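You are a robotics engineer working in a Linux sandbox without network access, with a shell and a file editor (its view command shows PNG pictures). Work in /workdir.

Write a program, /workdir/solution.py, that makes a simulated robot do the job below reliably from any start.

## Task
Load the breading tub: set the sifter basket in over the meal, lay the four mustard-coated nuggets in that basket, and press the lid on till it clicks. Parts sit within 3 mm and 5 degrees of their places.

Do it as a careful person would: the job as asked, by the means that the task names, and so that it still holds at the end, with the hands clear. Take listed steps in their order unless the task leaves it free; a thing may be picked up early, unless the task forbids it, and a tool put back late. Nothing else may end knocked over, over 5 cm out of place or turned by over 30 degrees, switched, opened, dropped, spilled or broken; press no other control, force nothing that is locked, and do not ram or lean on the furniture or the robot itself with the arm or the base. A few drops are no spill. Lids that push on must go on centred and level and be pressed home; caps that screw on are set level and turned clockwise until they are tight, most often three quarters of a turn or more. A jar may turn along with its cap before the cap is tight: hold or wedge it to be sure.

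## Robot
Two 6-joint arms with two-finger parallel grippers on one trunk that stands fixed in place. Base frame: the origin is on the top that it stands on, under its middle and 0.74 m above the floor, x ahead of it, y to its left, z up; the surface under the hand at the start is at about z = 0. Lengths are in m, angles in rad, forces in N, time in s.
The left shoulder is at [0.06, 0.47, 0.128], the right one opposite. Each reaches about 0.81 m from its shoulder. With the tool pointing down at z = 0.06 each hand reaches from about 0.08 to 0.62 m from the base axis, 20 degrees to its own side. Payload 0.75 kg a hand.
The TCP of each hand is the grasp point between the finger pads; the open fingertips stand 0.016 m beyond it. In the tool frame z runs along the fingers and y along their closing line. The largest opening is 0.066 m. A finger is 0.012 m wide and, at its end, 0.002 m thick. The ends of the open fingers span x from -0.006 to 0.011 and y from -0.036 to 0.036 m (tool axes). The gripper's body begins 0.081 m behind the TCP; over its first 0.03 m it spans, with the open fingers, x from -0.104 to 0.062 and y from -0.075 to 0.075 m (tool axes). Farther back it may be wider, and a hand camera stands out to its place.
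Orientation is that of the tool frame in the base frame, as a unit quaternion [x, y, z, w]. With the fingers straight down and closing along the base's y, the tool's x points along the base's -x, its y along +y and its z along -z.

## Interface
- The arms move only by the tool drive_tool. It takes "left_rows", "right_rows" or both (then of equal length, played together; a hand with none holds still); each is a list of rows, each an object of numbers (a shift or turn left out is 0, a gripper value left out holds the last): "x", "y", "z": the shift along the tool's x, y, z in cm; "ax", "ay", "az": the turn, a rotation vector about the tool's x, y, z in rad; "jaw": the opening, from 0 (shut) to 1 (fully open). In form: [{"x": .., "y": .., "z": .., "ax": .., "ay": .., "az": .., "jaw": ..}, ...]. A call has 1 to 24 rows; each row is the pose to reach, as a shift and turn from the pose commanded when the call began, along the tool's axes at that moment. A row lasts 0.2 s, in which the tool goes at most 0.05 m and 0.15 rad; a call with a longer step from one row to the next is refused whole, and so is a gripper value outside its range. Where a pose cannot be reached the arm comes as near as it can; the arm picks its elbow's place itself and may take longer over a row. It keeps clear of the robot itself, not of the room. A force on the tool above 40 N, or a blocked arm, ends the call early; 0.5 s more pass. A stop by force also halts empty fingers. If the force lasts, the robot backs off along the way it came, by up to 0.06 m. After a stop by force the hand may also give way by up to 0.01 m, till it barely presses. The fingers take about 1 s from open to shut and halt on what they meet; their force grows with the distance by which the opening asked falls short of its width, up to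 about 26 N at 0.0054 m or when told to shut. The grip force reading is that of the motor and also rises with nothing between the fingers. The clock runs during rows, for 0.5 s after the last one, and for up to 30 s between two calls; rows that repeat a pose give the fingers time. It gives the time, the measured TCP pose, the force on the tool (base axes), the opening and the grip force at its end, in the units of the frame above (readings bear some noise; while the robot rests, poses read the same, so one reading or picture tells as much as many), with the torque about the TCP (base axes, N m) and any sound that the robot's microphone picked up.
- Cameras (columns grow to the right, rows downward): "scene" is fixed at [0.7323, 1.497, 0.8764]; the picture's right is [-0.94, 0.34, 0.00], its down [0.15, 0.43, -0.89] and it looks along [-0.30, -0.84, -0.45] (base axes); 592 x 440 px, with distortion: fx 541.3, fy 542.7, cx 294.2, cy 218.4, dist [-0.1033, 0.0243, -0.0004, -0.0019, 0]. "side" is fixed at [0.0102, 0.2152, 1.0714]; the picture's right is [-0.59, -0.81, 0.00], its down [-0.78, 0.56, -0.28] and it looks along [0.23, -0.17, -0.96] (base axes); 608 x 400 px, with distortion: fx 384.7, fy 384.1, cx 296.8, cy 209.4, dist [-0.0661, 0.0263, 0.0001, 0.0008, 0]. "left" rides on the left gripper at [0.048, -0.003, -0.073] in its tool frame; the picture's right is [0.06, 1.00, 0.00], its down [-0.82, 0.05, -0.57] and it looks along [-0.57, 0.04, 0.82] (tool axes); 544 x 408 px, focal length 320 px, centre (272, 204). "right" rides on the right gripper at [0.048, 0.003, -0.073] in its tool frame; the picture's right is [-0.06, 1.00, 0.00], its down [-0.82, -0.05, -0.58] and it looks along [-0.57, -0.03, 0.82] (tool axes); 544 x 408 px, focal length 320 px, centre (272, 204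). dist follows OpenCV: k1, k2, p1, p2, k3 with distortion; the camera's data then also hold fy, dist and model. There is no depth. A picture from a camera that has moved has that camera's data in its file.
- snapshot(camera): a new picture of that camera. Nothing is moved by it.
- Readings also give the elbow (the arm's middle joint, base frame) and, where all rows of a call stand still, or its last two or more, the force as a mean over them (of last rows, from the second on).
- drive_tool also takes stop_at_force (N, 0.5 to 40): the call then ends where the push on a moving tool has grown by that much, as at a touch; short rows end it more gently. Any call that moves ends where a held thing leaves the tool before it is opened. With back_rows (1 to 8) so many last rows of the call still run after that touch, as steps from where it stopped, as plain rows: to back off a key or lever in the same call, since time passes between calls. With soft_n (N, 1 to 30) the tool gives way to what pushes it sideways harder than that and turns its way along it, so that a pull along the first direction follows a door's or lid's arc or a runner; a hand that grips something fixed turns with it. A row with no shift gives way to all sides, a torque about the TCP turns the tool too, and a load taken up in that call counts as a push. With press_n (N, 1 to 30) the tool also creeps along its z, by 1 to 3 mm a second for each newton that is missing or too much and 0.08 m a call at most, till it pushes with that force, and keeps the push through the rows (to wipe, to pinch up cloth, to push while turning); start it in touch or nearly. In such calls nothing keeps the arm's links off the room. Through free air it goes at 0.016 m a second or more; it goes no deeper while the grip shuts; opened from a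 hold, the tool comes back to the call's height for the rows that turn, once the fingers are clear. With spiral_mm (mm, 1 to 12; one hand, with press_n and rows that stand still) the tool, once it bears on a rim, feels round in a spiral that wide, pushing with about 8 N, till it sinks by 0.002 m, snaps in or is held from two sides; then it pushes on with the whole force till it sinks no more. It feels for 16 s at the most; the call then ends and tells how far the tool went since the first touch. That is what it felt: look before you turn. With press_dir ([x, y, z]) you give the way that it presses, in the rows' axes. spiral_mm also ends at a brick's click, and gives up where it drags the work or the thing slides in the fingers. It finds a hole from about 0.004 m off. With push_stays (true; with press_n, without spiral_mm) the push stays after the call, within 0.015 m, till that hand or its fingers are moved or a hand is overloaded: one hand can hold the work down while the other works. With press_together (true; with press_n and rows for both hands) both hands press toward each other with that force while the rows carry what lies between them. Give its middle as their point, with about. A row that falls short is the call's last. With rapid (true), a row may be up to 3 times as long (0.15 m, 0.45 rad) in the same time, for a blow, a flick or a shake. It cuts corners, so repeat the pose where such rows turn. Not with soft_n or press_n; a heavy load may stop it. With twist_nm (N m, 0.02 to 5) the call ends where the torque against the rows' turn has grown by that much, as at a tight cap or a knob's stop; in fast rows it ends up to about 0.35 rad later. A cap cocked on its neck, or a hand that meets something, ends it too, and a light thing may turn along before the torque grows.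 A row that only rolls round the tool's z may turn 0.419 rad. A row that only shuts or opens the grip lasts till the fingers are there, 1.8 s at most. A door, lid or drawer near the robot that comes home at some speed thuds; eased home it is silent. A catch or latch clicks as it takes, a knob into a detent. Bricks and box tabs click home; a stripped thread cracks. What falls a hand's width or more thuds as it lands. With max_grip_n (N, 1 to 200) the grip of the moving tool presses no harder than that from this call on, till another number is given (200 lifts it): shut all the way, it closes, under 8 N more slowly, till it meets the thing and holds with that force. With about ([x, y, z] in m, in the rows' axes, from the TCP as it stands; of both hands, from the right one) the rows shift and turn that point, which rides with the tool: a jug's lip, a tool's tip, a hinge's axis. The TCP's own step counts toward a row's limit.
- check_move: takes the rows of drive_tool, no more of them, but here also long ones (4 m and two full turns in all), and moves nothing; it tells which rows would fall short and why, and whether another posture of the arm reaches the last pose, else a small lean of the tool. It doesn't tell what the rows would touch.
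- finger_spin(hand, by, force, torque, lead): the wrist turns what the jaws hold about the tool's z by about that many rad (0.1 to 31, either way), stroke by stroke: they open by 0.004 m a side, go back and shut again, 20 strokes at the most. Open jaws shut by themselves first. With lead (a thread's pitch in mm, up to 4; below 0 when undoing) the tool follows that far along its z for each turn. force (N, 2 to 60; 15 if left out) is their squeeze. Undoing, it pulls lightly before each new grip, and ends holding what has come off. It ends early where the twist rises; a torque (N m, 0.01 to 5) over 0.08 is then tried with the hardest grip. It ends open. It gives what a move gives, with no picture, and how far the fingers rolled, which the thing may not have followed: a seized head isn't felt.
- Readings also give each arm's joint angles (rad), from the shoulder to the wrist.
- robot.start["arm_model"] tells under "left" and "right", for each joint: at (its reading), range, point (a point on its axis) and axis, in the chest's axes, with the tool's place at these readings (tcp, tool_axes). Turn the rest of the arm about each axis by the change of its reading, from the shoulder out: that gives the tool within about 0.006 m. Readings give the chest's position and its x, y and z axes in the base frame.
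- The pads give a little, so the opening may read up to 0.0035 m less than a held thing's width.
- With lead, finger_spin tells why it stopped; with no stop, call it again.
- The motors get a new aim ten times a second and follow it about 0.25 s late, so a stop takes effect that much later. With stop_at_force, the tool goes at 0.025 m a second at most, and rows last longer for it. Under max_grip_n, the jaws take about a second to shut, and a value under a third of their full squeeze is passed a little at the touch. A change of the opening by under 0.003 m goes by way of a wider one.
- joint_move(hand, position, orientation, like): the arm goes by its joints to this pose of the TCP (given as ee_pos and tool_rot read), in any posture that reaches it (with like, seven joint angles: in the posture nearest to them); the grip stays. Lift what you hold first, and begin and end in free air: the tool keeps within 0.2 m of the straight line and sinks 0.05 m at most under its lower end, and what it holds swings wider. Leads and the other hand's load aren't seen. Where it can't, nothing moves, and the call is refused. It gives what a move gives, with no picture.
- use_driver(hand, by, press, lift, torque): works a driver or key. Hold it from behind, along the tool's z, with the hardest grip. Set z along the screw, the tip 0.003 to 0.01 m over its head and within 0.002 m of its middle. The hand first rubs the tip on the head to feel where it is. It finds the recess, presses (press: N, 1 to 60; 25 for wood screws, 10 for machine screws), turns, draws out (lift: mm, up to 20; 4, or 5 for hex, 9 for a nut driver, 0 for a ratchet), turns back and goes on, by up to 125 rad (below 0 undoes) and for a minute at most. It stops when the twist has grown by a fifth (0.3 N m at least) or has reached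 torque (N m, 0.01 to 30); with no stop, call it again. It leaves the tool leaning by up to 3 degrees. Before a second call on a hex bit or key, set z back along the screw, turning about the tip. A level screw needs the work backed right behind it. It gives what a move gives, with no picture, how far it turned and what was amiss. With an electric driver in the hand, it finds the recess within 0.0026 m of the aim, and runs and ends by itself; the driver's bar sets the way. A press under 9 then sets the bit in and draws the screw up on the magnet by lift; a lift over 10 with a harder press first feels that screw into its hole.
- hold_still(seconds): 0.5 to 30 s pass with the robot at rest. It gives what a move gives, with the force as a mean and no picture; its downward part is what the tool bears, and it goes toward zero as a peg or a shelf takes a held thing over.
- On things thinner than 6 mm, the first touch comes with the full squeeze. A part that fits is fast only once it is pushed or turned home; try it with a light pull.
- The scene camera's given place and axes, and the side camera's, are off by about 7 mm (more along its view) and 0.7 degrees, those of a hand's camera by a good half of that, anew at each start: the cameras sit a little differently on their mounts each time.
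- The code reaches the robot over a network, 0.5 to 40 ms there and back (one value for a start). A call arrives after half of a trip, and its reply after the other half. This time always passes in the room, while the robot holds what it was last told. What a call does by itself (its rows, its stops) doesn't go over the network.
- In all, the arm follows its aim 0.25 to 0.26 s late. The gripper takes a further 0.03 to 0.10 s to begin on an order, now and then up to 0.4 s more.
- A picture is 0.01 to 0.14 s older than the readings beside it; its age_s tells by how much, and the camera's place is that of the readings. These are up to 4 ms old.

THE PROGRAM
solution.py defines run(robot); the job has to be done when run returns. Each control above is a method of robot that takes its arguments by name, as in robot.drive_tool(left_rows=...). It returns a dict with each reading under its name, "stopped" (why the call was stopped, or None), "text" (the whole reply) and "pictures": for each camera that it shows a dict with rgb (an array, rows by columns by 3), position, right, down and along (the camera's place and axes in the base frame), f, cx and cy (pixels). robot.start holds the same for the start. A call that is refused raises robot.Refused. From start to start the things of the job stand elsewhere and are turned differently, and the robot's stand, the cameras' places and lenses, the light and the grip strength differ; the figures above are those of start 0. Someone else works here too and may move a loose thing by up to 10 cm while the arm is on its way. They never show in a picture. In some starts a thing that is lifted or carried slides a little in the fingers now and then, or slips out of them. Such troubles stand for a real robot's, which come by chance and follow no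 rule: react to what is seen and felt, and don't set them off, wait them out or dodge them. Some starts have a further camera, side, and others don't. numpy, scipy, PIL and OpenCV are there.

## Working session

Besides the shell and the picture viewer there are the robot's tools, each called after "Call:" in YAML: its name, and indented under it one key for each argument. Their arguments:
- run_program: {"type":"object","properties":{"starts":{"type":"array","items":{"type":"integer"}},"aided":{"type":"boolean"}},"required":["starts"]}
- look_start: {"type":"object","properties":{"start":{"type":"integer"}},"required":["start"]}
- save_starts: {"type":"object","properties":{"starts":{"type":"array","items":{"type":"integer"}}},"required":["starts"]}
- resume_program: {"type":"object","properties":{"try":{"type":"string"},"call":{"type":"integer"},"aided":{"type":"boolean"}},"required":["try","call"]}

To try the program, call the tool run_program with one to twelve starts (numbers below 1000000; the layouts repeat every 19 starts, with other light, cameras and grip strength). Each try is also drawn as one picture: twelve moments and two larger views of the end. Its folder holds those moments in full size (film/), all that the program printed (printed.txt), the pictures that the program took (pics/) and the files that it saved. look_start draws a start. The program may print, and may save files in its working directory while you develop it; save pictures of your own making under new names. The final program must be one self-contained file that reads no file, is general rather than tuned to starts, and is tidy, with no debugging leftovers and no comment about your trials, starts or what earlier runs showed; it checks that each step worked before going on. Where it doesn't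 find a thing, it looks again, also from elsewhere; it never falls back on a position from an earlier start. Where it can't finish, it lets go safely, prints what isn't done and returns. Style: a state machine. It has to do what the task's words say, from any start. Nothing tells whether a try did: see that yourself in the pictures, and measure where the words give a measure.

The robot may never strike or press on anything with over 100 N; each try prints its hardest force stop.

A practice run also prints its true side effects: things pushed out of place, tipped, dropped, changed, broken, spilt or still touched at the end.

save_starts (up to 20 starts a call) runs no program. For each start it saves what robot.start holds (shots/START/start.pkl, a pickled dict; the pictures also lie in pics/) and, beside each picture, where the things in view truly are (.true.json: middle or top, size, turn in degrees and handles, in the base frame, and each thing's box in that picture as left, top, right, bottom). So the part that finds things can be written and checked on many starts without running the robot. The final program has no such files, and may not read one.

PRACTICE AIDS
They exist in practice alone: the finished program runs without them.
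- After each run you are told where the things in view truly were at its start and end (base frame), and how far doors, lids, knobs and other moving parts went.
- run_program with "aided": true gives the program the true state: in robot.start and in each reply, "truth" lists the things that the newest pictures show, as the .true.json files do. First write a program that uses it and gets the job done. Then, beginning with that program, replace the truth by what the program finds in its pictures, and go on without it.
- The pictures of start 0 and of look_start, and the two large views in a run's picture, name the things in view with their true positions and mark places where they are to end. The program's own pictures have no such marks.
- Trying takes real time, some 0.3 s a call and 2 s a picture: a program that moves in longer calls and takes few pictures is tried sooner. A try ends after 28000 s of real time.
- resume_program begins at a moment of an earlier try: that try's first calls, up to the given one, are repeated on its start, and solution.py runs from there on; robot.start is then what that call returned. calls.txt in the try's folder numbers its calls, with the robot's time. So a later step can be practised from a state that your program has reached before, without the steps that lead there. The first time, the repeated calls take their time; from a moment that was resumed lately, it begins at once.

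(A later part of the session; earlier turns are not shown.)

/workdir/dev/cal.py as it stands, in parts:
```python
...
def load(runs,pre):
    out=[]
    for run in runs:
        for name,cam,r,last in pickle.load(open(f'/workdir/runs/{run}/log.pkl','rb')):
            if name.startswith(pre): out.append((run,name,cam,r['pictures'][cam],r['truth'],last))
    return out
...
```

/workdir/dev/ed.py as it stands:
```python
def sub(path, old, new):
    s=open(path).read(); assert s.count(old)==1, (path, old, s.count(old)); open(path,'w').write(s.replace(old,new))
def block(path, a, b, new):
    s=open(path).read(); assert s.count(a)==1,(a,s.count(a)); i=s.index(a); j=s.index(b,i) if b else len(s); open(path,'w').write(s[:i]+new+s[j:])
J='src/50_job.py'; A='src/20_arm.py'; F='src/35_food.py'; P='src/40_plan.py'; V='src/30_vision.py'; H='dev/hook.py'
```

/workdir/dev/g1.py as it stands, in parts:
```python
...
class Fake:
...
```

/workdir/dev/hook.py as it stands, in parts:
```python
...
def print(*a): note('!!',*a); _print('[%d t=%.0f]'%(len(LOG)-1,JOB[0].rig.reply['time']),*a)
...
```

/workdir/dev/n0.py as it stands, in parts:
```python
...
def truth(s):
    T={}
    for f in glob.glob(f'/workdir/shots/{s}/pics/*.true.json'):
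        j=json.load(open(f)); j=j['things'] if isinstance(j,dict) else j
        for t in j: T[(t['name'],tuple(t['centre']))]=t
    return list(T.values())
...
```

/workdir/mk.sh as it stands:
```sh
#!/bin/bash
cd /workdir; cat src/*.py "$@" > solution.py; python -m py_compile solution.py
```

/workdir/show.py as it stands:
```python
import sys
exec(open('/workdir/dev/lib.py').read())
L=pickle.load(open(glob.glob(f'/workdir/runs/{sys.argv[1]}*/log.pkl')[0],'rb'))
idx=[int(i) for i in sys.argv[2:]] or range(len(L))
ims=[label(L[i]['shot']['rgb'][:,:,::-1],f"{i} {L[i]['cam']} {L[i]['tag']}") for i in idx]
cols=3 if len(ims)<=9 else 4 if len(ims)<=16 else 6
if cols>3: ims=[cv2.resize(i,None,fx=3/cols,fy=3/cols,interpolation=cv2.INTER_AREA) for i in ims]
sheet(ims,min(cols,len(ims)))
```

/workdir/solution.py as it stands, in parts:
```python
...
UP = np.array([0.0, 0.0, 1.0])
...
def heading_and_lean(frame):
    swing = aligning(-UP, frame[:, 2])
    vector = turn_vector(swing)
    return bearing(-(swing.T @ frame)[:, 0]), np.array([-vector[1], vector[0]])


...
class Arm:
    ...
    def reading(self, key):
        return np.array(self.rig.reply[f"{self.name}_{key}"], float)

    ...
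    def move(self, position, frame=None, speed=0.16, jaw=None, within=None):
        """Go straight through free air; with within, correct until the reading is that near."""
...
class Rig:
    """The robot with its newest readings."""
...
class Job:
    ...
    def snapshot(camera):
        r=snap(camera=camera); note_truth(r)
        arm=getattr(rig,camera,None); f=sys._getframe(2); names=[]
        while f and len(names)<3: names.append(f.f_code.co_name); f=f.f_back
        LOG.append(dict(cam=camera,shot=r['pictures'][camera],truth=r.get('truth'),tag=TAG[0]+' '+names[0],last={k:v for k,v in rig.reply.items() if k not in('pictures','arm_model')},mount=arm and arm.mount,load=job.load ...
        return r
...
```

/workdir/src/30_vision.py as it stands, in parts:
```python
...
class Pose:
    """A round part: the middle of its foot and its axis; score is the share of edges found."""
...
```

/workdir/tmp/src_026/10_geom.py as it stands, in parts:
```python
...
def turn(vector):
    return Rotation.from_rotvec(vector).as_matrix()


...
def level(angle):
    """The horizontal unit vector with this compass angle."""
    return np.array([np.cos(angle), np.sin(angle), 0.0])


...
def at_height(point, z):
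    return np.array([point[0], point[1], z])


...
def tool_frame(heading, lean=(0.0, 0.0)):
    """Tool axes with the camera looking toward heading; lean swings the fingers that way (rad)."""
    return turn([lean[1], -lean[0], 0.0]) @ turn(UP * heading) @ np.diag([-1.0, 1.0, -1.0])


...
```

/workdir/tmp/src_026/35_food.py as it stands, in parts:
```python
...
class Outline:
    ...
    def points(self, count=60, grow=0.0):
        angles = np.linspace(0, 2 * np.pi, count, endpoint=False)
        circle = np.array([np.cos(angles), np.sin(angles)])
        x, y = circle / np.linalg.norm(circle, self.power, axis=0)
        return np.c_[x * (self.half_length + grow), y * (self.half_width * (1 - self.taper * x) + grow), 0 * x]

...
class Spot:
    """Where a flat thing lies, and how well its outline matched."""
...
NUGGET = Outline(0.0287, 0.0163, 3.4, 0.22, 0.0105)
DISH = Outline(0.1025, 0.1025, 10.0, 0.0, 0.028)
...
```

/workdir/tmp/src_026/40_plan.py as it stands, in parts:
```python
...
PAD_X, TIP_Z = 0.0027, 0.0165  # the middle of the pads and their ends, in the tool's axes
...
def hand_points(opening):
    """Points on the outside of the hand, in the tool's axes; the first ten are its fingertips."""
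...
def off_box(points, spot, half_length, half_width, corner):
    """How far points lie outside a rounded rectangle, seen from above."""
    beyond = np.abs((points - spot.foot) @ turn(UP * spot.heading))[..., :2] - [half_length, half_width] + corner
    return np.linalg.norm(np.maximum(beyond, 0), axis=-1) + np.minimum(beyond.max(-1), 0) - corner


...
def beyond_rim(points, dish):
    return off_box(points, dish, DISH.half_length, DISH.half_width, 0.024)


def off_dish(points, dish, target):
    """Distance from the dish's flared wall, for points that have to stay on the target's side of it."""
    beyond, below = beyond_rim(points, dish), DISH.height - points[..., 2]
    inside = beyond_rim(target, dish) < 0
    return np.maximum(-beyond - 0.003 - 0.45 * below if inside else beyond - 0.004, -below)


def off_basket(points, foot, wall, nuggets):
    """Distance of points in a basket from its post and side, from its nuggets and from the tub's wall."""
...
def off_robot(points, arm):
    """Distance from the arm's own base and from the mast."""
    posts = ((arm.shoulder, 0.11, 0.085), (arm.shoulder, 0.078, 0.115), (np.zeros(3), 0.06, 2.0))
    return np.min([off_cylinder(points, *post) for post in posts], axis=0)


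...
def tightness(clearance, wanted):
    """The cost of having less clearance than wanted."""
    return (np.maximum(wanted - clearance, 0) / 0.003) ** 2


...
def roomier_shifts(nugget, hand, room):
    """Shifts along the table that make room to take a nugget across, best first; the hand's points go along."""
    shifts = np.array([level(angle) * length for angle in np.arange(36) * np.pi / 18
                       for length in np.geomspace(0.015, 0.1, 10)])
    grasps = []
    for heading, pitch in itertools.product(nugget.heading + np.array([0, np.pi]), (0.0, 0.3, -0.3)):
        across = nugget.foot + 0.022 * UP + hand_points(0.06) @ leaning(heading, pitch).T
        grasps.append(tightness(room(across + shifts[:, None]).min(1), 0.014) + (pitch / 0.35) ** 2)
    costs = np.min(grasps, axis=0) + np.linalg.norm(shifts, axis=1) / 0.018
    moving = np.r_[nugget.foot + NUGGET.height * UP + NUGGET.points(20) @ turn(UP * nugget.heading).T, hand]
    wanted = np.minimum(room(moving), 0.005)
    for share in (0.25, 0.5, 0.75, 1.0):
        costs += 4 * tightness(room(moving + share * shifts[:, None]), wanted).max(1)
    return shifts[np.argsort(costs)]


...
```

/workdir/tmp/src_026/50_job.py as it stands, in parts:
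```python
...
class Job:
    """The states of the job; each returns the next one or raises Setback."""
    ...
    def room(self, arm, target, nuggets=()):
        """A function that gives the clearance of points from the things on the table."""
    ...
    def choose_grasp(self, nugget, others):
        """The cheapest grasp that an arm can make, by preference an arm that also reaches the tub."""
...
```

View /workdir/tmp/a.png

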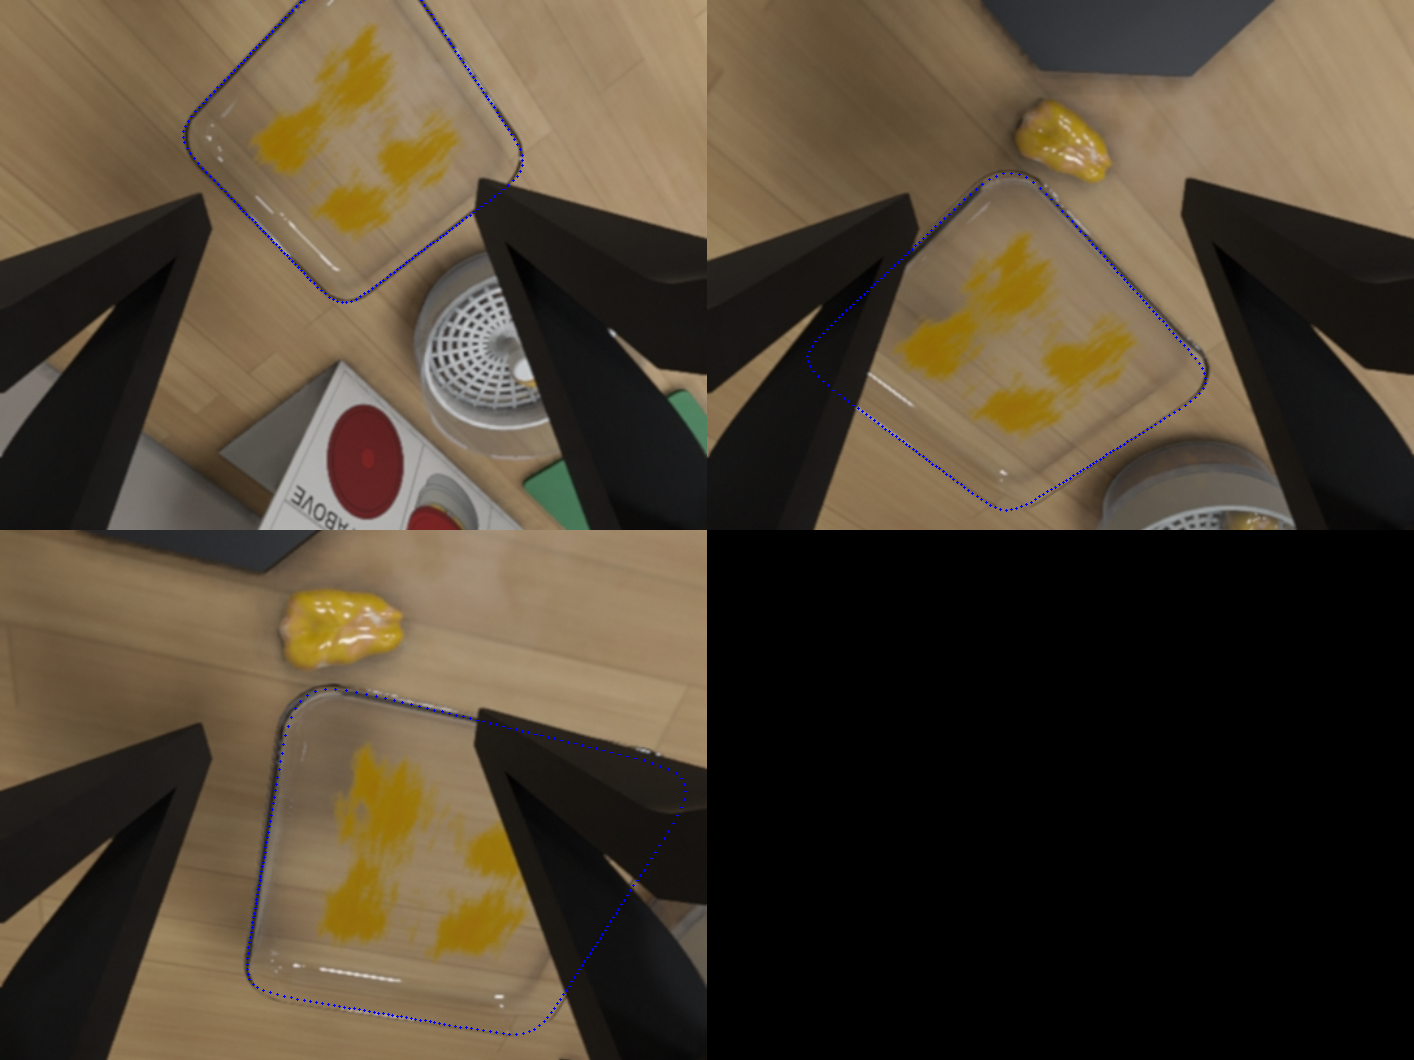

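```bash
cd /workdir && cat > dev/d8.py <<'E'
exec(open('/workdir/dev/lib.py').read())
dish=Spot(np.array([.305,-.2965,0]),np.radians(3),1); nug=Spot(np.array([.1825,-.3885,0]),np.radians(110),1)
frame=tool_frame(np.radians(20),np.radians([-9.2,-3.3])); pos=np.array([.1864,-.3871,.0187])
for o in (0.066,0.059):
  hand=pos+hand_points(o)@frame.T
  for s in np.linspace(0,1,13):
    c=off_dish(hand+s*np.array([-.0405,.0701,0]),dish,nug.foot); i=c.argmin(); print(o,'%.2f'%s,'%.1f'%(c.min()*1e3),hand[i]*1e3)
E
python dev/d8.py; grep -n "" runs/027_start101/calls.txt | awk -F: '{print}' | sed -n 185,215p | cut -c1-220
```

```text
0.066 0.00 12.0 [ 211.3 -413.2   40. ]
0.066 0.08 10.9 [ 208.5 -414.2   32.4]
0.066 0.17 9.3 [ 208.5 -414.2   32.4]
0.066 0.25 8.8 [ 208.5 -414.2   32.4]
0.066 0.33 9.6 [ 208.5 -414.2   32.4]
0.066 0.42 11.2 [ 213.1 -426.9   32.4]
0.066 0.50 11.9 [ 213.1 -426.9   32.4]
0.066 0.58 12.0 [ 217.  -428.6   40. ]
0.066 0.67 12.9 [ 217.  -428.6   40. ]
0.066 0.75 15.9 [ 217.  -428.6   40. ]
0.066 0.83 19.0 [ 217.  -428.6   40. ]
0.066 0.92 21.5 [ 221.7 -430.7   49.5]
0.066 1.00 21.5 [ 221.7 -430.7   49.5]
0.059 0.00 11.6 [ 207.3 -410.9   32.4]
0.059 0.08 9.4 [ 207.3 -410.9   32.4]
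0.059 0.17 8.3 [ 207.3 -410.9   32.4]
0.059 0.25 8.5 [ 207.3 -410.9   32.4]
0.059 0.33 9.9 [ 207.3 -410.9   32.4]
0.059 0.42 10.8 [ 211.9 -423.6   32.4]
0.059 0.50 12.0 [ 215.8 -425.3   40. ]
0.059 0.58 12.0 [ 215.8 -425.3   40. ]
0.059 0.67 13.9 [ 215.8 -425.3   40. ]
0.059 0.75 16.9 [ 215.8 -425.3   40. ]
0.059 0.83 20.0 [ 215.8 -425.3   40. ]
0.059 0.92 21.5 [ 220.5 -427.4   49.5]
0.059 1.00 21.5 [ 220.5 -427.4   49.5]
185:185 254.1 s drive_tool
186:186 255.2 s drive_tool
187:187 256.3 s drive_tool
188:188 257.5 s drive_tool
189:189 258.6 s drive_tool
190:190 260.4 s drive_tool
191:191 260.7 s check_move
192:192 263.2 s drive_tool
193:193 264.4 s drive_tool
194:194 265.7 s drive_tool
195:195 267.3 s drive_tool
196:196 269.2 s drive_tool
197:197 271.6 s drive_tool
198:198 271.6 s snapshot
199:199 275.5 s drive_tool
200:200 275.5 s snapshot
201:201 277.7 s check_move
202:202 279.6 s drive_tool
203:203 280.8 s drive_tool
204:204 280.8 s snapshot
205:205 283.2 s drive_tool
206:206 283.2 s snapshot
207:207 284.6 s drive_tool
208:208 285.8 s drive_tool
209:209 286.9 s drive_tool
210:210 288.1 s drive_tool
211:211 289.2 s drive_tool
212:212 291.4 s drive_tool
213:213 292.9 s drive_tool
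214:214 294.9 s drive_tool
215:215 294.9 s snapshot
```

```bash
cd /workdir && cat dev/g1.py; ./mk.sh; python dev/g1.py $(seq 0 18) > tmp/g1_old.txt 2>&1; sed -i 's/wanted = np.minimum(room(moving), 0.005)/wanted = np.minimum(room(moving), 0.011)/' src/40_plan.py; ./mk.sh; python dev/g1.py $(seq 0 18) > tmp/g1_new.txt 2>&1; diff tmp/g1_old.txt tmp/g1_new.txt | cut -c1-200; wc -l tmp/g1_new.txt
```

```text
import sys; __name__='x'
exec(open('/workdir/dev/n0.py').read())
import solution as S, pickle, time
class Fake:
    def __init__(s,n): s.start=pickle.load(open(f'/workdir/shots/{n}/start.pkl','rb'))
def allows(arm,poses):
    p,f=poses[-1]; P=p+S.hand_points(0.066)[20:]@f.T
    CALLS[0]+=1
    return min(S.off_cylinder(P,arm.shoulder,0.115,0.085).min(),S.off_cylinder(P,arm.shoulder,0.078,0.115).min())>0
S.Arm.allows=allows; CALLS=[0]
for s in map(int,sys.argv[1:]):
    T=truth(s); g=lambda n:[t for t in T if n in t['name']]
    job=S.Job(Fake(s)); job.tub=S.Pose(S.at_height([t for t in T if t['name']=='breading tub'][0]['centre'],0)); d=g('dish')[0]
    job.dish=S.Spot(S.at_height(d['centre'],0),np.radians(d['yaw']),1)
    N=[S.Spot(S.at_height(n['centre'],0.005 if n['centre'][2]>.013 else 0),np.radians(n['yaw']+90),1) for n in g('nugget')]
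    for n in N:
        others=[m for m in N if m is not n]; job.missed=[]; line=''
        for k in range(4):
            CALLS[0]=0; t=time.time()
            try: arm,way=job.choose_grasp(n,others)
            except S.Setback: line+=' NONE'; break
            ee=abs(way.frame[:,1]@S.level(n.heading))>.7; h,l=S.heading_and_lean(way.frame)
            line+=' | %s %s %s o%.0f cl%.1f c%.1f lean%.0f n%d'%(np.round(n.foot[:2]*1e3),arm.name[0],'END' if ee else 'x',way.opening*1e3,way.clearance*1e3,way.cost,np.degrees(S.norm(l)),CALLS[0])
            if not ee: break
            job.missed.append(way)
            hand=way.position+S.hand_points(.066)@way.frame.T
            for sh in S.roomier_shifts(n,hand,job.room(arm,n.foot,others)):
                goal=way.position+sh
                if abs(goal[1])<.57 and arm.reaches(goal,way.frame) and arm.allows([(goal,way.frame)]): break
            n=S.Spot(n.foot+sh,n.heading,1); line+=' slide %s'%np.round(sh[:2]*1e3)
        if 'END' in line or 'NONE' in line or way.cost>3: print(s,line,flush=True)
5c5
< 2  | [ 229. -341.] r END o66 cl8.4 c7.0 lean10 n1 slide [-42.   7.] | [ 187. -334.] r x o66 cl14.5 c0.1 lean0 n1
---
> 2  | [ 229. -341.] r END o66 cl8.4 c7.0 lean10 n1 slide [-42.  50.] | [ 187. -291.] r x o66 cl14.6 c0.1 lean0 n1
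7c7
< 3  | [ 475. -284.] r END o66 cl1.3 c20.7 lean10 n0 slide [ 0. 35.] | [ 475. -249.] r x o66 cl5.6 c3.0 lean10 n0
---
> 3  | [ 475. -284.] r END o66 cl1.3 c20.7 lean10 n0 slide [ 3. 15.] | [ 478. -269.] r x o66 cl1.9 c15.9 lean7 n0
9,12c9,12
< 6  | [ 178. -388.] r END o66 cl11.5 c6.8 lean10 n1 slide [-40.  70.] | [ 138. -318.] r x o66 cl13.6 c0.3 lean10 n2
< 7  | [ 235. -319.] r END o66 cl8.2 c7.0 lean10 n0 slide [-43.   0.] | [ 192. -319.] r x o66 cl9.4 c0.1 lean0 n1
< 7  | [ 490. -232.] r END o66 cl12.0 c6.9 lean10 n0 slide [11. 10.] | [ 501. -222.] r x o42 cl8.0 c2.0 lean0 n0
< 8  | [ 442. -329.] r END o66 cl7.2 c7.3 lean10 n0 slide [ 8. 13.] | [ 450. -316.] r x o42 cl6.4 c3.0 lean10 n0
---
> 6  | [ 178. -388.] r END o66 cl11.5 c6.8 lean10 n1 slide [-50.  87.] | [ 128. -301.] r x o66 cl14.5 c0.1 lean0 n1
> 7  | [ 235. -319.] r END o66 cl8.2 c7.0 lean10 n0 slide [-46.  27.] | [ 189. -292.] r x o66 cl12.4 c0.1 lean0 n1
> 7  | [ 490. -232.] r END o66 cl12.0 c6.9 lean10 n0 slide [ 4. 23.] | [ 494. -209.] r x o42 cl4.9 c5.0 lean7 n0
> 8  | [ 442. -329.] r END o66 cl7.2 c7.3 lean10 n0 slide [ -0. -66.] | [ 442. -395.] r x o56 cl7.7 c2.4 lean0 n0
14,15c14,15
< 9  | [ 260. -178.] r END o66 cl8.1 c7.3 lean10 n0 slide [-40.  15.] | [ 220. -163.] r x o66 cl11.3 c0.3 lean10 n0
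< 10  | [ 281. -354.] r END o66 cl3.5 c11.8 lean10 n0 slide [28. 33.] | [ 309. -321.] r x o66 cl10.4 c0.4 lean0 n0
---
> 9  | [ 260. -178.] r END o66 cl8.1 c7.3 lean10 n0 slide [-65. -11.] | [ 195. -189.] r x o66 cl18.1 c0.3 lean10 n0
> 10  | [ 281. -354.] r END o66 cl3.5 c11.8 lean10 n0 slide [27. 46.] | [ 308. -308.] r x o66 cl9.3 c0.3 lean0 n0
25c25
< 17  | [ 469. -473.] r END o66 cl9.2 c6.9 lean10 n0 slide [ -7. -42.] | [ 462. -515.] r x o66 cl11.7 c0.5 lean10 n0
---
> 17  | [ 469. -473.] r END o66 cl9.2 c6.9 lean10 n0 slide [ -6. -34.] | [ 463. -507.] r x o56 cl9.4 c0.6 lean10 n0
29 tmp/g1_new.txt
```

```bash
cd /workdir && python show.py 027_start101 81 82 83 85 86 87
```

```text
(no output)
```

View /workdir/tmp/a.png

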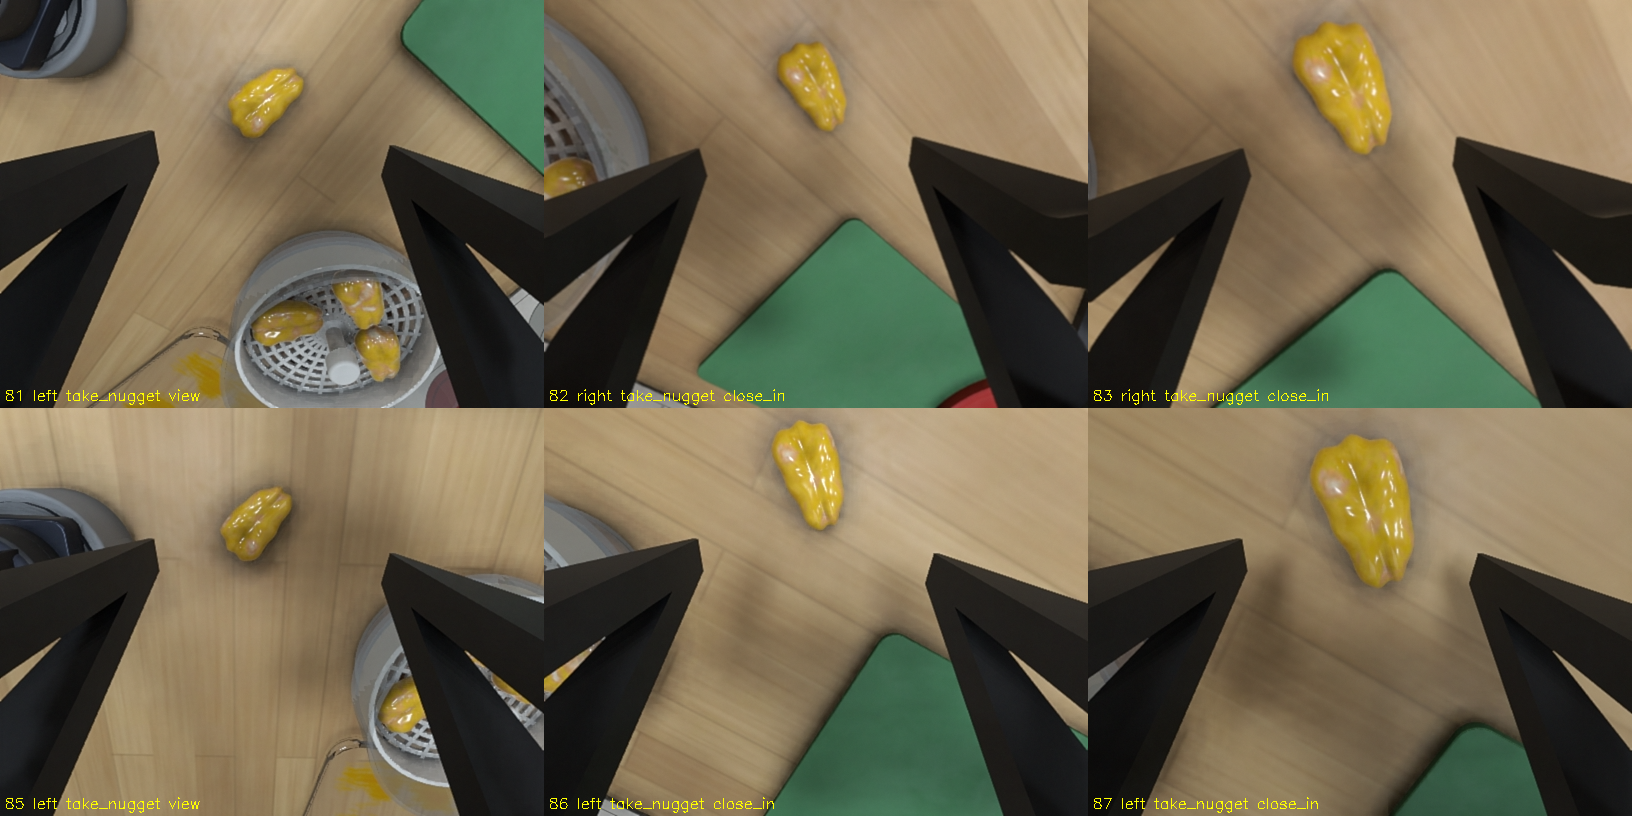

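```bash
cd /workdir && sed -i 's/wanted = np.minimum(room(moving), 0.011)/wanted = np.minimum(room(moving), 0.005)/' src/40_plan.py; cat tmp/g1_old.txt | cut -c1-200; grep -l "slide \[" runs/02*/trace.txt | while read f; do echo $f $(grep "slide \[" $f | tr -d '\n'); done
```

```text
0  | [ 430. -318.] r x o56 cl5.5 c6.9 lean21 n0
0  | [ 323. -421.] r x o48 cl7.9 c3.7 lean12 n0
1  | [ 491. -277.] r x o56 cl7.0 c5.0 lean10 n0
1  | [ 401. -121.] r END o66 cl9.3 c6.9 lean10 n0 slide [11. 10.] | [ 412. -111.] r x o42 cl3.0 c10.2 lean12 n0
2  | [ 229. -341.] r END o66 cl8.4 c7.0 lean10 n1 slide [-42.   7.] | [ 187. -334.] r x o66 cl14.5 c0.1 lean0 n1
3  | [ 290. -283.] r x o48 cl6.3 c5.2 lean21 n0
3  | [ 475. -284.] r END o66 cl1.3 c20.7 lean10 n0 slide [ 0. 35.] | [ 475. -249.] r x o66 cl5.6 c3.0 lean10 n0
5  | [ 326. -225.] r END o66 cl-0.1 c26.6 lean10 n0 slide [-100.    0.] | [ 226. -225.] r x o66 cl12.4 c1.1 lean10 n0
6  | [ 178. -388.] r END o66 cl11.5 c6.8 lean10 n1 slide [-40.  70.] | [ 138. -318.] r x o66 cl13.6 c0.3 lean10 n2
7  | [ 235. -319.] r END o66 cl8.2 c7.0 lean10 n0 slide [-43.   0.] | [ 192. -319.] r x o66 cl9.4 c0.1 lean0 n1
7  | [ 490. -232.] r END o66 cl12.0 c6.9 lean10 n0 slide [11. 10.] | [ 501. -222.] r x o42 cl8.0 c2.0 lean0 n0
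8  | [ 442. -329.] r END o66 cl7.2 c7.3 lean10 n0 slide [ 8. 13.] | [ 450. -316.] r x o42 cl6.4 c3.0 lean10 n0
9  | [ 365. -380.] r END o66 cl8.9 c7.2 lean2 n0 slide [ 0. 28.] | [ 365. -352.] r x o66 cl9.1 c0.0 lean0 n0
9  | [ 260. -178.] r END o66 cl8.1 c7.3 lean10 n0 slide [-40.  15.] | [ 220. -163.] r x o66 cl11.3 c0.3 lean10 n0
10  | [ 281. -354.] r END o66 cl3.5 c11.8 lean10 n0 slide [28. 33.] | [ 309. -321.] r x o66 cl10.4 c0.4 lean0 n0
10  | [ 499. -348.] r x o48 cl5.9 c3.9 lean12 n0
12  | [ 175. -354.] r x o48 cl5.6 c7.1 lean7 n1
13  | [ 283. -108.] r END o66 cl9.3 c6.9 lean10 n0 slide [-94. -34.] | [ 189. -142.] r x o66 cl11.8 c0.4 lean10 n0
13  | [ 221. -324.] r x o56 cl6.3 c6.2 lean21 n1
13  | [ 325. -386.] r x o48 cl5.9 c5.4 lean21 n0
14  | [ 295. -286.] r x o48 cl5.9 c5.2 lean21 n0
15  | [ 447. -385.] r x o48 cl5.1 c4.6 lean12 n0
15  | [ 179. -447.] r END o66 cl4.6 c10.0 lean20 n1 slide [ 17. -98.] | [ 196. -545.] r x o66 cl15.9 c1.5 lean19 n2
16  | [ 380. -442.] r x o42 cl6.4 c5.1 lean21 n0
17  | [ 469. -473.] r END o66 cl9.2 c6.9 lean10 n0 slide [ -7. -42.] | [ 462. -515.] r x o66 cl11.7 c0.5 lean10 n0
18  | [ 177. -283.] r END o66 cl8.7 c7.0 lean2 n1 slide [-35.   0.] | [ 142. -283.] r x o66 cl9.4 c0.0 lean0 n1
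18  | [ 181. -150.] r x o66 cl8.0 c4.7 lean7 n0
18  | [ 367. -233.] r x o42 cl5.9 c3.0 lean10 n0
18  | [ 443. -295.] r x o48 cl5.6 c4.2 lean0 n0
runs/021_start77/trace.txt [42] slide [11.5 9.6 0. ]
runs/021_start79/trace.txt [61] slide [ 0. 22.9 0. ] [76] slide [ 4. 22.5 0. ]
runs/024_start81/trace.txt [34] slide [-100. 0. 0.]
runs/024_start82/trace.txt [44] slide [-40.5 70.1 0. ]
runs/024_start83/trace.txt [23] slide [ 9.3 -16. 0. ] [51] slide [-43. 0. 0.]
runs/024_start84/trace.txt [32] slide [ 9.3 16. 0. ]
runs/024_start85/trace.txt [22] slide [11.9 32.8 0. ] [34] slide [-40.4 14.7 0. ]
runs/024_start86/trace.txt [42] slide [28.2 0. 0. ]
runs/024_start98/trace.txt [48] slide [ 0. 22.9 0. ] [61] slide [ 0. 22.9 0. ]
runs/025_start108/trace.txt [25] slide [-94. -34.2 0. ]
runs/025_start117/trace.txt [56] slide [ 0. 22.9 0. ] [60] slide [ 4. 22.5 0. ]
runs/026_start100/trace.txt [34] slide [-100. 0. 0.]
runs/026_start110/trace.txt [51] slide [ 17.4 -98.5 0. ]
runs/026_start136/trace.txt [47] slide [ 0. 34.9 0. ]
runs/026_start93/trace.txt [45] slide [ -7.5 -42.4 0. ]
runs/027_start101/trace.txt [45] slide [-40.5 70.1 0. ]
runs/027_start102/trace.txt [24] slide [ 7.5 -42.4 0. ] [64] slide [-42.4 7.5 0. ]
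runs/027_start103/trace.txt [32] slide [ 7.5 13. 0. ]
runs/027_start104/trace.txt [25] slide [11.9 32.8 0. ] [37] slide [-40.4 14.7 0. ]
```

```bash
cd /workdir && cat > tmp/t_slide.py <<'E'

def run(robot):
    rig=Rig(robot); arm=rig.right; p0=arm.position; f0=arm.frame
    print(p0, heading_and_lean(f0), arm.width)
    for k in range(0,7):
        if k: arm.move(p0+np.array([-.0405,.0701,0])*k/8+0.001*UP,f0,speed=0.04)
        r=robot.snapshot(camera='right')
        print(k,np.round(arm.position*1e3,1),arm.reading('wrist_force'),[(t['name'][-6:],t['centre'],t['yaw']) for t in r['truth'] if 'dish' in t['name'] or 'nugget' in t['name']])
E
cat src/*.py tmp/t_slide.py > solution.py
```

```text
(no output)
```

Call:
resume_program:
  try: "027_start101"
  call: 190
  aided: true

```text
start 101: the program ran to its end; ended at 269 s after 13 calls; force stops 0; side effects: nugget is still touched; picture: runs/028_start101/film.png
truly, at the start (base frame, m): breading tub middle [0.309, -0.082, 0.046], turned 3.0 degrees; sifter basket middle [0.246, 0.191, 0.032], turned -173.0 degrees; mustard-coated catfish nugget middle [0.153, 0.033, 0.011], turned -15.0 degrees; mustard-coated catfish nugget middle [0.236, -0.29, 0.016], turned 50.0 degrees; mustard-coated catfish nugget middle [0.309, -0.261, 0.016], turned 16.0 degrees; mustard-coated catfish nugget middle [0.178, -0.388, 0.011], turned 17.0 degrees; breading tub lid middle [0.285, 0.46, 0.028], turned 61.0 degrees; breading tub leaflet middle [0.552, 0.058, 0.133], turned -90.0 degrees; green drying board middle [0.304, 0.327, 0.004], turned -89.0 degrees; square glass dish middle [0.305, -0.305, 0.014], turned -90.0 degrees
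truly, at the end (base frame, m): breading tub middle [0.309, -0.082, 0.046], turned 3.0 degrees; sifter basket middle [0.311, -0.086, 0.062], turned -179.0 degrees; mustard-coated catfish nugget middle [0.153, 0.033, 0.011], turned -15.0 degrees; mustard-coated catfish nugget middle [0.301, -0.041, 0.053], turned -120.0 degrees; mustard-coated catfish nugget middle [0.268, -0.092, 0.053], turned -48.0 degrees; mustard-coated catfish nugget middle [0.147, -0.334, 0.012], turned 16.0 degrees; breading tub lid middle [0.285, 0.46, 0.028], turned 61.0 degrees; square glass dish middle [0.304, -0.295, 0.014], turned -94.0 degrees; green drying board middle [0.304, 0.327, 0.004], turned -89.0 degrees; breading tub leaflet middle [0.552, 0.058, 0.133], turned -90.0 degrees
[ 0.184  -0.3846  0.0174] (0.412510679675472, array([-0.15575053, -0.06737587])) 0.0589
0 [ 184.  -384.6   17.4] [ 1.9 -1.7  4.1] [('nugget', [0.153, 0.033, 0.011], -15.0), ('nugget', [0.301, -0.041, 0.053], -120.0), ('nugget', [0.268, -0.092, 0.053], -48.0), ('nugget', [0.178, -0.387, 0.011], 16.0), ('s dish', [0.305, -0.305, 0.014], -90.0)]
1 [ 177.6 -377.8   18.7] [ 2.7 -2.1 -1.2] [('nugget', [0.153, 0.033, 0.011], -15.0), ('nugget', [0.301, -0.041, 0.053], -120.0), ('nugget', [0.268, -0.092, 0.053], -48.0), ('nugget', [0.172, -0.38, 0.012], 16.0), ('s dish', [0.304, -0.302, 0.014], -91.0)]
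2 [ 171.8 -369.1   17.3] [-2.1 -5.4  0.1] [('nugget', [0.153, 0.033, 0.011], -15.0), ('nugget', [0.301, -0.041, 0.053], -120.0), ('nugget', [0.268, -0.092, 0.053], -48.0), ('nugget', [0.165, -0.372, 0.011], 16.0), ('s dish', [0.304, -0.298, 0.014], -93.0)]
3 [ 167.4 -358.3   18. ] [-1.4 -4.8 -1.5] [('nugget', [0.153, 0.033, 0.011], -15.0), ('nugget', [0.301, -0.041, 0.053], -120.0), ('nugget', [0.268, -0.092, 0.053], -48.0), ('nugget', [0.161, -0.361, 0.011], 16.0), ('s dish', [0.304, -0.295, 0.014], -94.0)]
4 [ 163.6 -347.9   18.9] [-2.2 -3.6 -0.8] [('nugget', [0.153, 0.033, 0.011], -15.0), ('nugget', [0.301, -0.041, 0.053], -120.0), ('nugget', [0.268, -0.092, 0.053], -48.0), ('nugget', [0.158, -0.351, 0.012], 16.0), ('s dish', [0.304, -0.295, 0.014], -94.0)]
5 [ 158.3 -340.6   17.9] [-2.2 -2.6 -1.1] [('nugget', [0.153, 0.033, 0.011], -15.0), ('nugget', [0.301, -0.041, 0.053], -120.0), ('nugget', [0.268, -0.092, 0.053], -48.0), ('nugget', [0.152, -0.344, 0.011], 17.0), ('s dish', [0.304, -0.295, 0.014], -94.0)]
6 [ 152.9 -330.1   18.9] [-1.1 -3.9 -0.7] [('nugget', [0.153, 0.033, 0.011], -15.0), ('nugget', [0.301, -0.041, 0.053], -120.0), ('nugget', [0.268, -0.092, 0.053], -48.0), ('nugget', [0.147, -0.334, 0.012], 16.0), ('s dish', [0.304, -0.295, 0.014], -94.0)]
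```

```bash
cd /workdir && ls runs/028_start101/pics | head -20; python - <<'E'
import cv2,glob,numpy as np
f=sorted(glob.glob('/workdir/runs/028_start101/pics/*right.png'))[-7:]
ims=[cv2.imread(x) for x in f[:4]]
ims=[cv2.resize(i,None,fx=1.4,fy=1.4,interpolation=cv2.INTER_CUBIC) for i in ims]
cv2.imwrite('/workdir/tmp/a.png',np.vstack([np.hstack(ims[:2]),np.hstack(ims[2:])]))
E
```

```text
224_right.json
224_right.png
226_right.json
226_right.png
228_right.json
228_right.png
230_right.json
230_right.png
232_right.json
232_right.png
235_right.json
235_right.png
237_right.json
237_right.png
```

View /workdir/tmp/a.png

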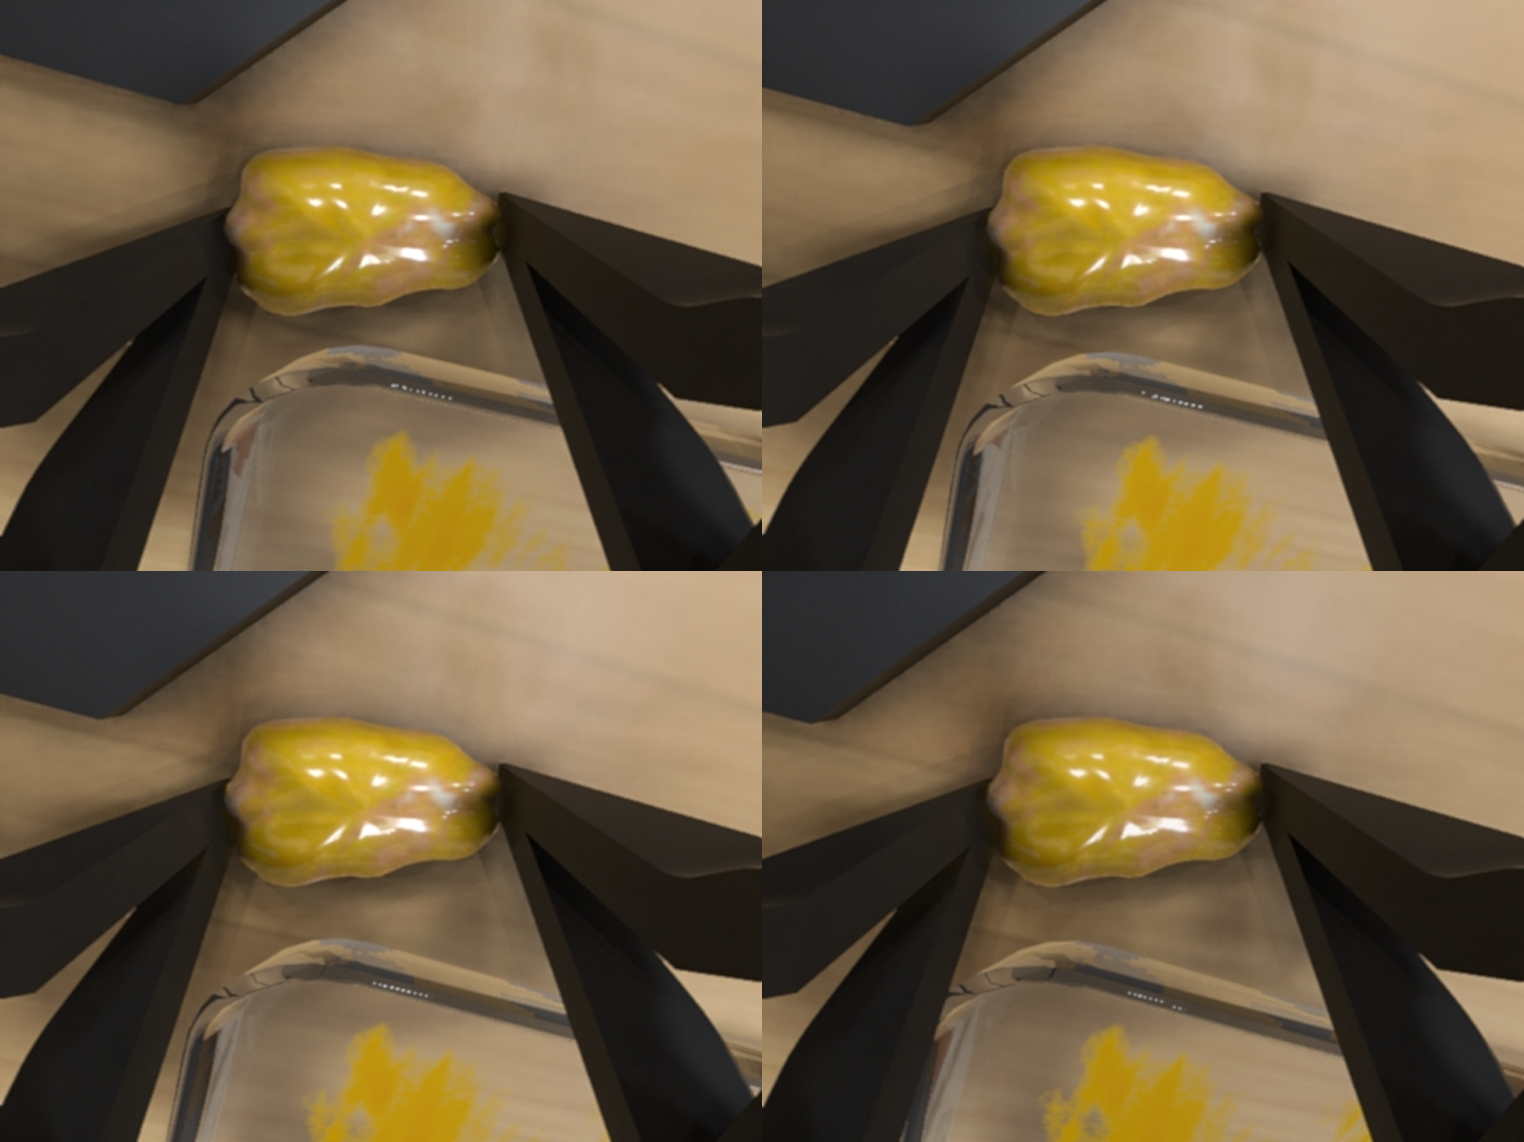

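```bash
cd /workdir && python - <<'E'
exec(open('dev/ed.py').read())
block(P,'def off_dish(','def off_basket(','''def off_dish(points, dish, target):
    """Distance from the dish's flared wall, for points that have to stay on the target's side of it.

    Outside, its corners are given the room of sharp ones."""
    below = DISH.height - points[..., 2]
    if beyond_rim(target, dish) < 0:
        return np.maximum(-beyond_rim(points, dish) - 0.003 - 0.45 * below, -below)
    return np.maximum(off_box(points, dish, DISH.half_length, DISH.half_width, 0.0) - 0.004, -below)


''')
E
./mk.sh; python dev/g1.py $(seq 0 18) > tmp/g1_new.txt 2>&1; diff tmp/g1_old.txt tmp/g1_new.txt | cut -c1-260
```

```text
9,10c9,10
< 6  | [ 178. -388.] r END o66 cl11.5 c6.8 lean10 n1 slide [-40.  70.] | [ 138. -318.] r x o66 cl13.6 c0.3 lean10 n2
< 7  | [ 235. -319.] r END o66 cl8.2 c7.0 lean10 n0 slide [-43.   0.] | [ 192. -319.] r x o66 cl9.4 c0.1 lean0 n1
---
> 6  | [ 178. -388.] r END o66 cl4.4 c9.6 lean10 n1 slide [-40.  70.] | [ 138. -318.] r x o66 cl13.6 c0.3 lean10 n2
> 7  | [ 235. -319.] r END o66 cl4.0 c11.0 lean20 n1 slide [-46.  27.] | [ 189. -292.] r x o66 cl12.4 c0.1 lean0 n1
14c14
< 9  | [ 260. -178.] r END o66 cl8.1 c7.3 lean10 n0 slide [-40.  15.] | [ 220. -163.] r x o66 cl11.3 c0.3 lean10 n0
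---
> 9  | [ 260. -178.] r END o66 cl8.1 c7.3 lean10 n0 slide [-52.   9.] | [ 208. -169.] r x o66 cl11.3 c0.3 lean10 n0
19c19
< 13  | [ 221. -324.] r x o56 cl6.3 c6.2 lean21 n1
---
> 13  | [ 221. -324.] r END o66 cl8.2 c7.7 lean19 n1 slide [-30.  17.] | [ 191. -307.] r x o66 cl9.0 c0.0 lean0 n1
25c25
< 17  | [ 469. -473.] r END o66 cl9.2 c6.9 lean10 n0 slide [ -7. -42.] | [ 462. -515.] r x o66 cl11.7 c0.5 lean10 n0
---
> 17  | [ 469. -473.] r END o66 cl9.2 c6.9 lean10 n0 slide [ -0. -35.] | [ 469. -508.] r x o56 cl9.7 c0.6 lean10 n0
27c27
< 18  | [ 181. -150.] r x o66 cl8.0 c4.7 lean7 n0
---
> 18  | [ 181. -150.] r x o66 cl6.7 c5.2 lean7 n0
```

```bash
cd /workdir && cat > dev/d8.py <<'E'
exec(open('/workdir/dev/lib.py').read())
frame=tool_frame(np.radians(21),np.radians([-9,-3.9]))
dense=np.array([[PAD_X + a*(0.005+0.21*r), s*(0.059/2+o*min(0.002+0.36*r,.026)), TIP_Z-r] for r in np.arange(0,.04,.002) for s in (1,-1) for a in (-1,0,1) for o in (0,.5,1)])
for nug,d in (((178,-387),(305,-305,0)),((172,-380),(304,-302,-1)),((165,-372),(304,-298,-3)),((161,-361),(304,-295,-4)),((158,-351),(304,-295,-4))):
    tip=np.array([*nug,1.5])/1e3; hand=tip+(dense-[PAD_X,0,TIP_Z])@frame.T
    dish=Spot(np.array([d[0],d[1],0])/1e3,np.radians(d[2]),1)
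    low=hand[hand[:,2]<0.029]
    N=np.array([*nug,10])/1e3+NUGGET.points(60)@turn(UP*np.radians(106)).T
    print(nug,'finger sharp %.1f round %.1f'%(off_box(low,dish,.1025,.1025,0).min()*1e3,beyond_rim(low,dish).min()*1e3),'nugget sharp %.1f'%(off_box(N,dish,.1025,.1025,0).min()*1e3))
E
python dev/d8.py; python - <<'E'
import json,glob
for f in sorted(glob.glob('/workdir/shots/6/**/*scene*.true.json',recursive=True))[:1]:
    for t in json.load(open(f)):
        if 'dish' in str(t): print(t)
E
```

```text
(178, -387) finger sharp 1.3 round 10.5 nugget sharp 2.7
(172, -380) finger sharp 2.8 round 11.4 nugget sharp 6.1
(165, -372) finger sharp 6.1 round 14.2 nugget sharp 9.8
(161, -361) finger sharp 5.8 round 13.4 nugget sharp 12.7
(158, -351) finger sharp 7.7 round 12.6 nugget sharp 16.4
```

```bash
cd /workdir && python - <<'E'
exec(open('/workdir/dev/lib.py').read())
L=pickle.load(open('runs/027_start101/log.pkl','rb'))
for t in L[43]['truth']: print(t)
E
grep -h "dish middle" -o runs/02*/printed.txt | head -1; ls runs/027_start101
```

```text
{'name': 'breading tub', 'centre': [0.309, -0.082, 0.046], 'size': [0.181, 0.181, 0.092], 'yaw': 3.0, 'tilt': 0, 'foot_top_z': [0.0, 0.092]}
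{'name': 'sifter basket', 'centre': [0.31, -0.084, 0.062], 'size': [0.165, 0.165, 0.048], 'yaw': -179.0, 'tilt': 0, 'foot_top_z': [0.038, 0.086]}
{'name': 'mustard-coated catfish nugget', 'centre': [0.153, 0.033, 0.011], 'size': [0.036, 0.06, 0.021], 'yaw': -15.0, 'tilt': 0, 'foot_top_z': [0.0, 0.021]}
{'name': 'mustard-coated catfish nugget', 'centre': [0.301, -0.041, 0.053], 'size': [0.036, 0.06, 0.021], 'yaw': -120.0, 'tilt': 0, 'foot_top_z': [0.042, 0.063]}
{'name': 'mustard-coated catfish nugget', 'centre': [0.266, -0.092, 0.053], 'size': [0.036, 0.06, 0.021], 'yaw': -48.0, 'tilt': 0, 'foot_top_z': [0.042, 0.063]}
{'name': 'mustard-coated catfish nugget', 'centre': [0.178, -0.388, 0.011], 'size': [0.036, 0.06, 0.021], 'yaw': 17.0, 'tilt': 0, 'foot_top_z': [0.0, 0.021]}
{'name': 'breading tub lid', 'centre': [0.285, 0.46, 0.028], 'size': [0.195, 0.195, 0.04], 'yaw': 61.0, 'tilt': 0, 'foot_top_z': [0.008, 0.048]}
{'name': 'green drying board', 'centre': [0.304, 0.327, 0.004], 'size': [0.41, 0.215, 0.008], 'yaw': -89.0, 'tilt': 0, 'foot_top_z': [0.0, 0.008]}
{'name': 'square glass dish', 'centre': [0.305, -0.305, 0.014], 'size': [0.21, 0.21, 0.028], 'yaw': -90.0, 'tilt': 0, 'foot_top_z': [0.0, 0.028]}
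{'name': 'breading tub leaflet', 'centre': [0.552, 0.058, 0.133], 'size': [0.42, 0.193, 0.265], 'yaw': -90.0, 'tilt': 0, 'foot_top_z': [0.0, 0.265]}
calls.txt
film
film.png
log.pkl
pics
printed.txt
solution.py
trace.txt
```

```bash
cd /workdir && cat > dev/d9.py <<'E'
import sys; sys.argv=['x']
exec(open('/workdir/dev/g1.py').read())
s=6; T=truth(s); g=lambda n:[t for t in T if n in t['name']]
job=S.Job(Fake(s)); job.tub=S.Pose(S.at_height([t for t in T if t['name']=='breading tub'][0]['centre'],0)); d=g('dish')[0]
job.dish=S.Spot(S.at_height(d['centre'],0),np.radians(d['yaw']),1)
n=S.Spot(np.array([.178,-.388,0]),np.radians(107),1)
arm,way=job.choose_grasp(n,[]); print(way.position,np.degrees(S.heading_and_lean(way.frame)[0]),np.degrees(S.heading_and_lean(way.frame)[1]))
hand=way.position+S.hand_points(.066)@way.frame.T
np.set_printoptions(precision=0,suppress=True,linewidth=200)
for a in (110,120,130,140,150,270,280,290):
    P=hand+np.arange(0,.101,.005)[:,None,None]*S.level(np.radians(a))
    print(a,'dish',S.off_dish(P,job.dish,n.foot).min(1)*1e3); print('   robot',(S.off_robot(P,arm).min(1)+.004)*1e3)
E
python dev/d9.py
```

```text
[ 0.2 -0.4  0. ] 17.0 [-9.3 -2.8]
110 dish [ 4.  2.  2.  3.  2.  4.  4.  4.  6.  7.  9. 11. 12. 12. 12. 14. 16. 17. 19. 21. 22.]
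   robot [14. 14. 15. 17. 18. 18. 18. 18. 18. 18. 18. 18. 18. 18. 18. 18. 18. 18. 20. 22. 24.]
120 dish [ 4.  3.  4.  4.  4.  4.  7.  9. 12. 12. 13. 16. 18. 21. 22. 22. 24. 26. 29. 31. 34.]
   robot [14. 14. 14. 14. 15. 16. 16. 15. 15. 15. 15. 16. 16. 17. 18. 18. 18. 18. 18. 18. 18.]
130 dish [ 4.  4.  4.  6.  6.  8. 11. 12. 14. 17. 20. 22. 22. 25. 29. 32. 35. 36. 36. 38. 41.]
   robot [14. 13. 12. 11. 11. 11. 11.  9.  8.  7.  6.  6.  6.  6.  6.  6.  7.  8.  9. 10. 11.]
140 dish [ 4.  4.  4.  7. 10. 12. 12. 15. 19. 22. 22. 26. 30. 33. 36. 36. 38. 42. 46. 46. 46.]
   robot [14. 12. 10.  9.  8.  7.  6.  4.  2.  0. -1. -3. -4. -5. -6. -6. -6. -6. -6. -6. -5.]
150 dish [ 4.  4.  5.  9. 12. 13. 16. 19. 22. 23. 27. 31. 36. 36. 37. 42. 46. 46. 46. 46. 46.]
   robot [ 14.  11.   9.   6.   4.   3.   1.  -1.  -4.  -7.  -9. -11. -12. -13. -15. -16. -17. -18. -18. -18. -18.]
270 dish [ 4.  8. 12. 12. 12. 12. 12. 12. 12. 12. 12. 12. 13. 14. 17. 17. 18. 21. 22. 22. 26.]
   robot [14. 12. 10.  8.  7.  6.  5.  5.  5.  5.  3. -0. -3. -5. -7. -7. -7. -7. -7. -7. -7.]
280 dish [ 4.  8. 12. 12. 12. 11. 10.  9.  8.  7.  6.  6.  5.  8.  7.  7. 10. 12. 13. 18. 22.]
   robot [14. 13. 12. 11. 10. 10. 11. 11. 12. 12. 10.  8.  7.  5.  4.  4.  3.  3.  3.  4.  5.]
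290 dish [ 4.  8. 12. 10.  8.  7.  5.  4.  4.  3.  1. -1. -2. -1. -3.  2.  4.  7. 12. 13. 18.]
   robot [14. 13. 13. 14. 14. 15. 16. 17. 18. 18. 18. 18. 17. 17. 16. 17. 17. 18. 18. 18. 19.]
```

```bash
cd /workdir && python - <<'E'
exec(open('dev/ed.py').read())
sub(P,'''    wanted = np.minimum(room(moving), 0.005)
    for share in (0.25, 0.5, 0.75, 1.0):
        costs += 4 * tightness(room(moving + share * shifts[:, None]), wanted).max(1)
''','''    wanted = np.minimum(room(moving), 0.007)
    for share in np.arange(1, 9) / 8:
        costs += 2 * tightness(room(moving + share * shifts[:, None]), wanted).max(1)
''')
E
./mk.sh; time python dev/g1.py $(seq 0 18) > tmp/g1_new2.txt 2>&1; diff tmp/g1_new.txt tmp/g1_new2.txt | cut -c1-260
```

```text
5c5
< 2  | [ 229. -341.] r END o66 cl8.4 c7.0 lean10 n1 slide [-42.   7.] | [ 187. -334.] r x o66 cl14.5 c0.1 lean0 n1
---
> 2  | [ 229. -341.] r END o66 cl8.4 c7.0 lean10 n1 slide [-40.  15.] | [ 189. -326.] r x o66 cl12.8 c0.1 lean0 n1
12c12
< 8  | [ 442. -329.] r END o66 cl7.2 c7.3 lean10 n0 slide [ 8. 13.] | [ 450. -316.] r x o42 cl6.4 c3.0 lean10 n0
---
> 8  | [ 442. -329.] r END o66 cl7.2 c7.3 lean10 n0 slide [ 3. 18.] | [ 445. -311.] r x o42 cl4.9 c5.4 lean12 n0
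real	3m29.955s
user	3m29.481s
sys	0m0.637s
```

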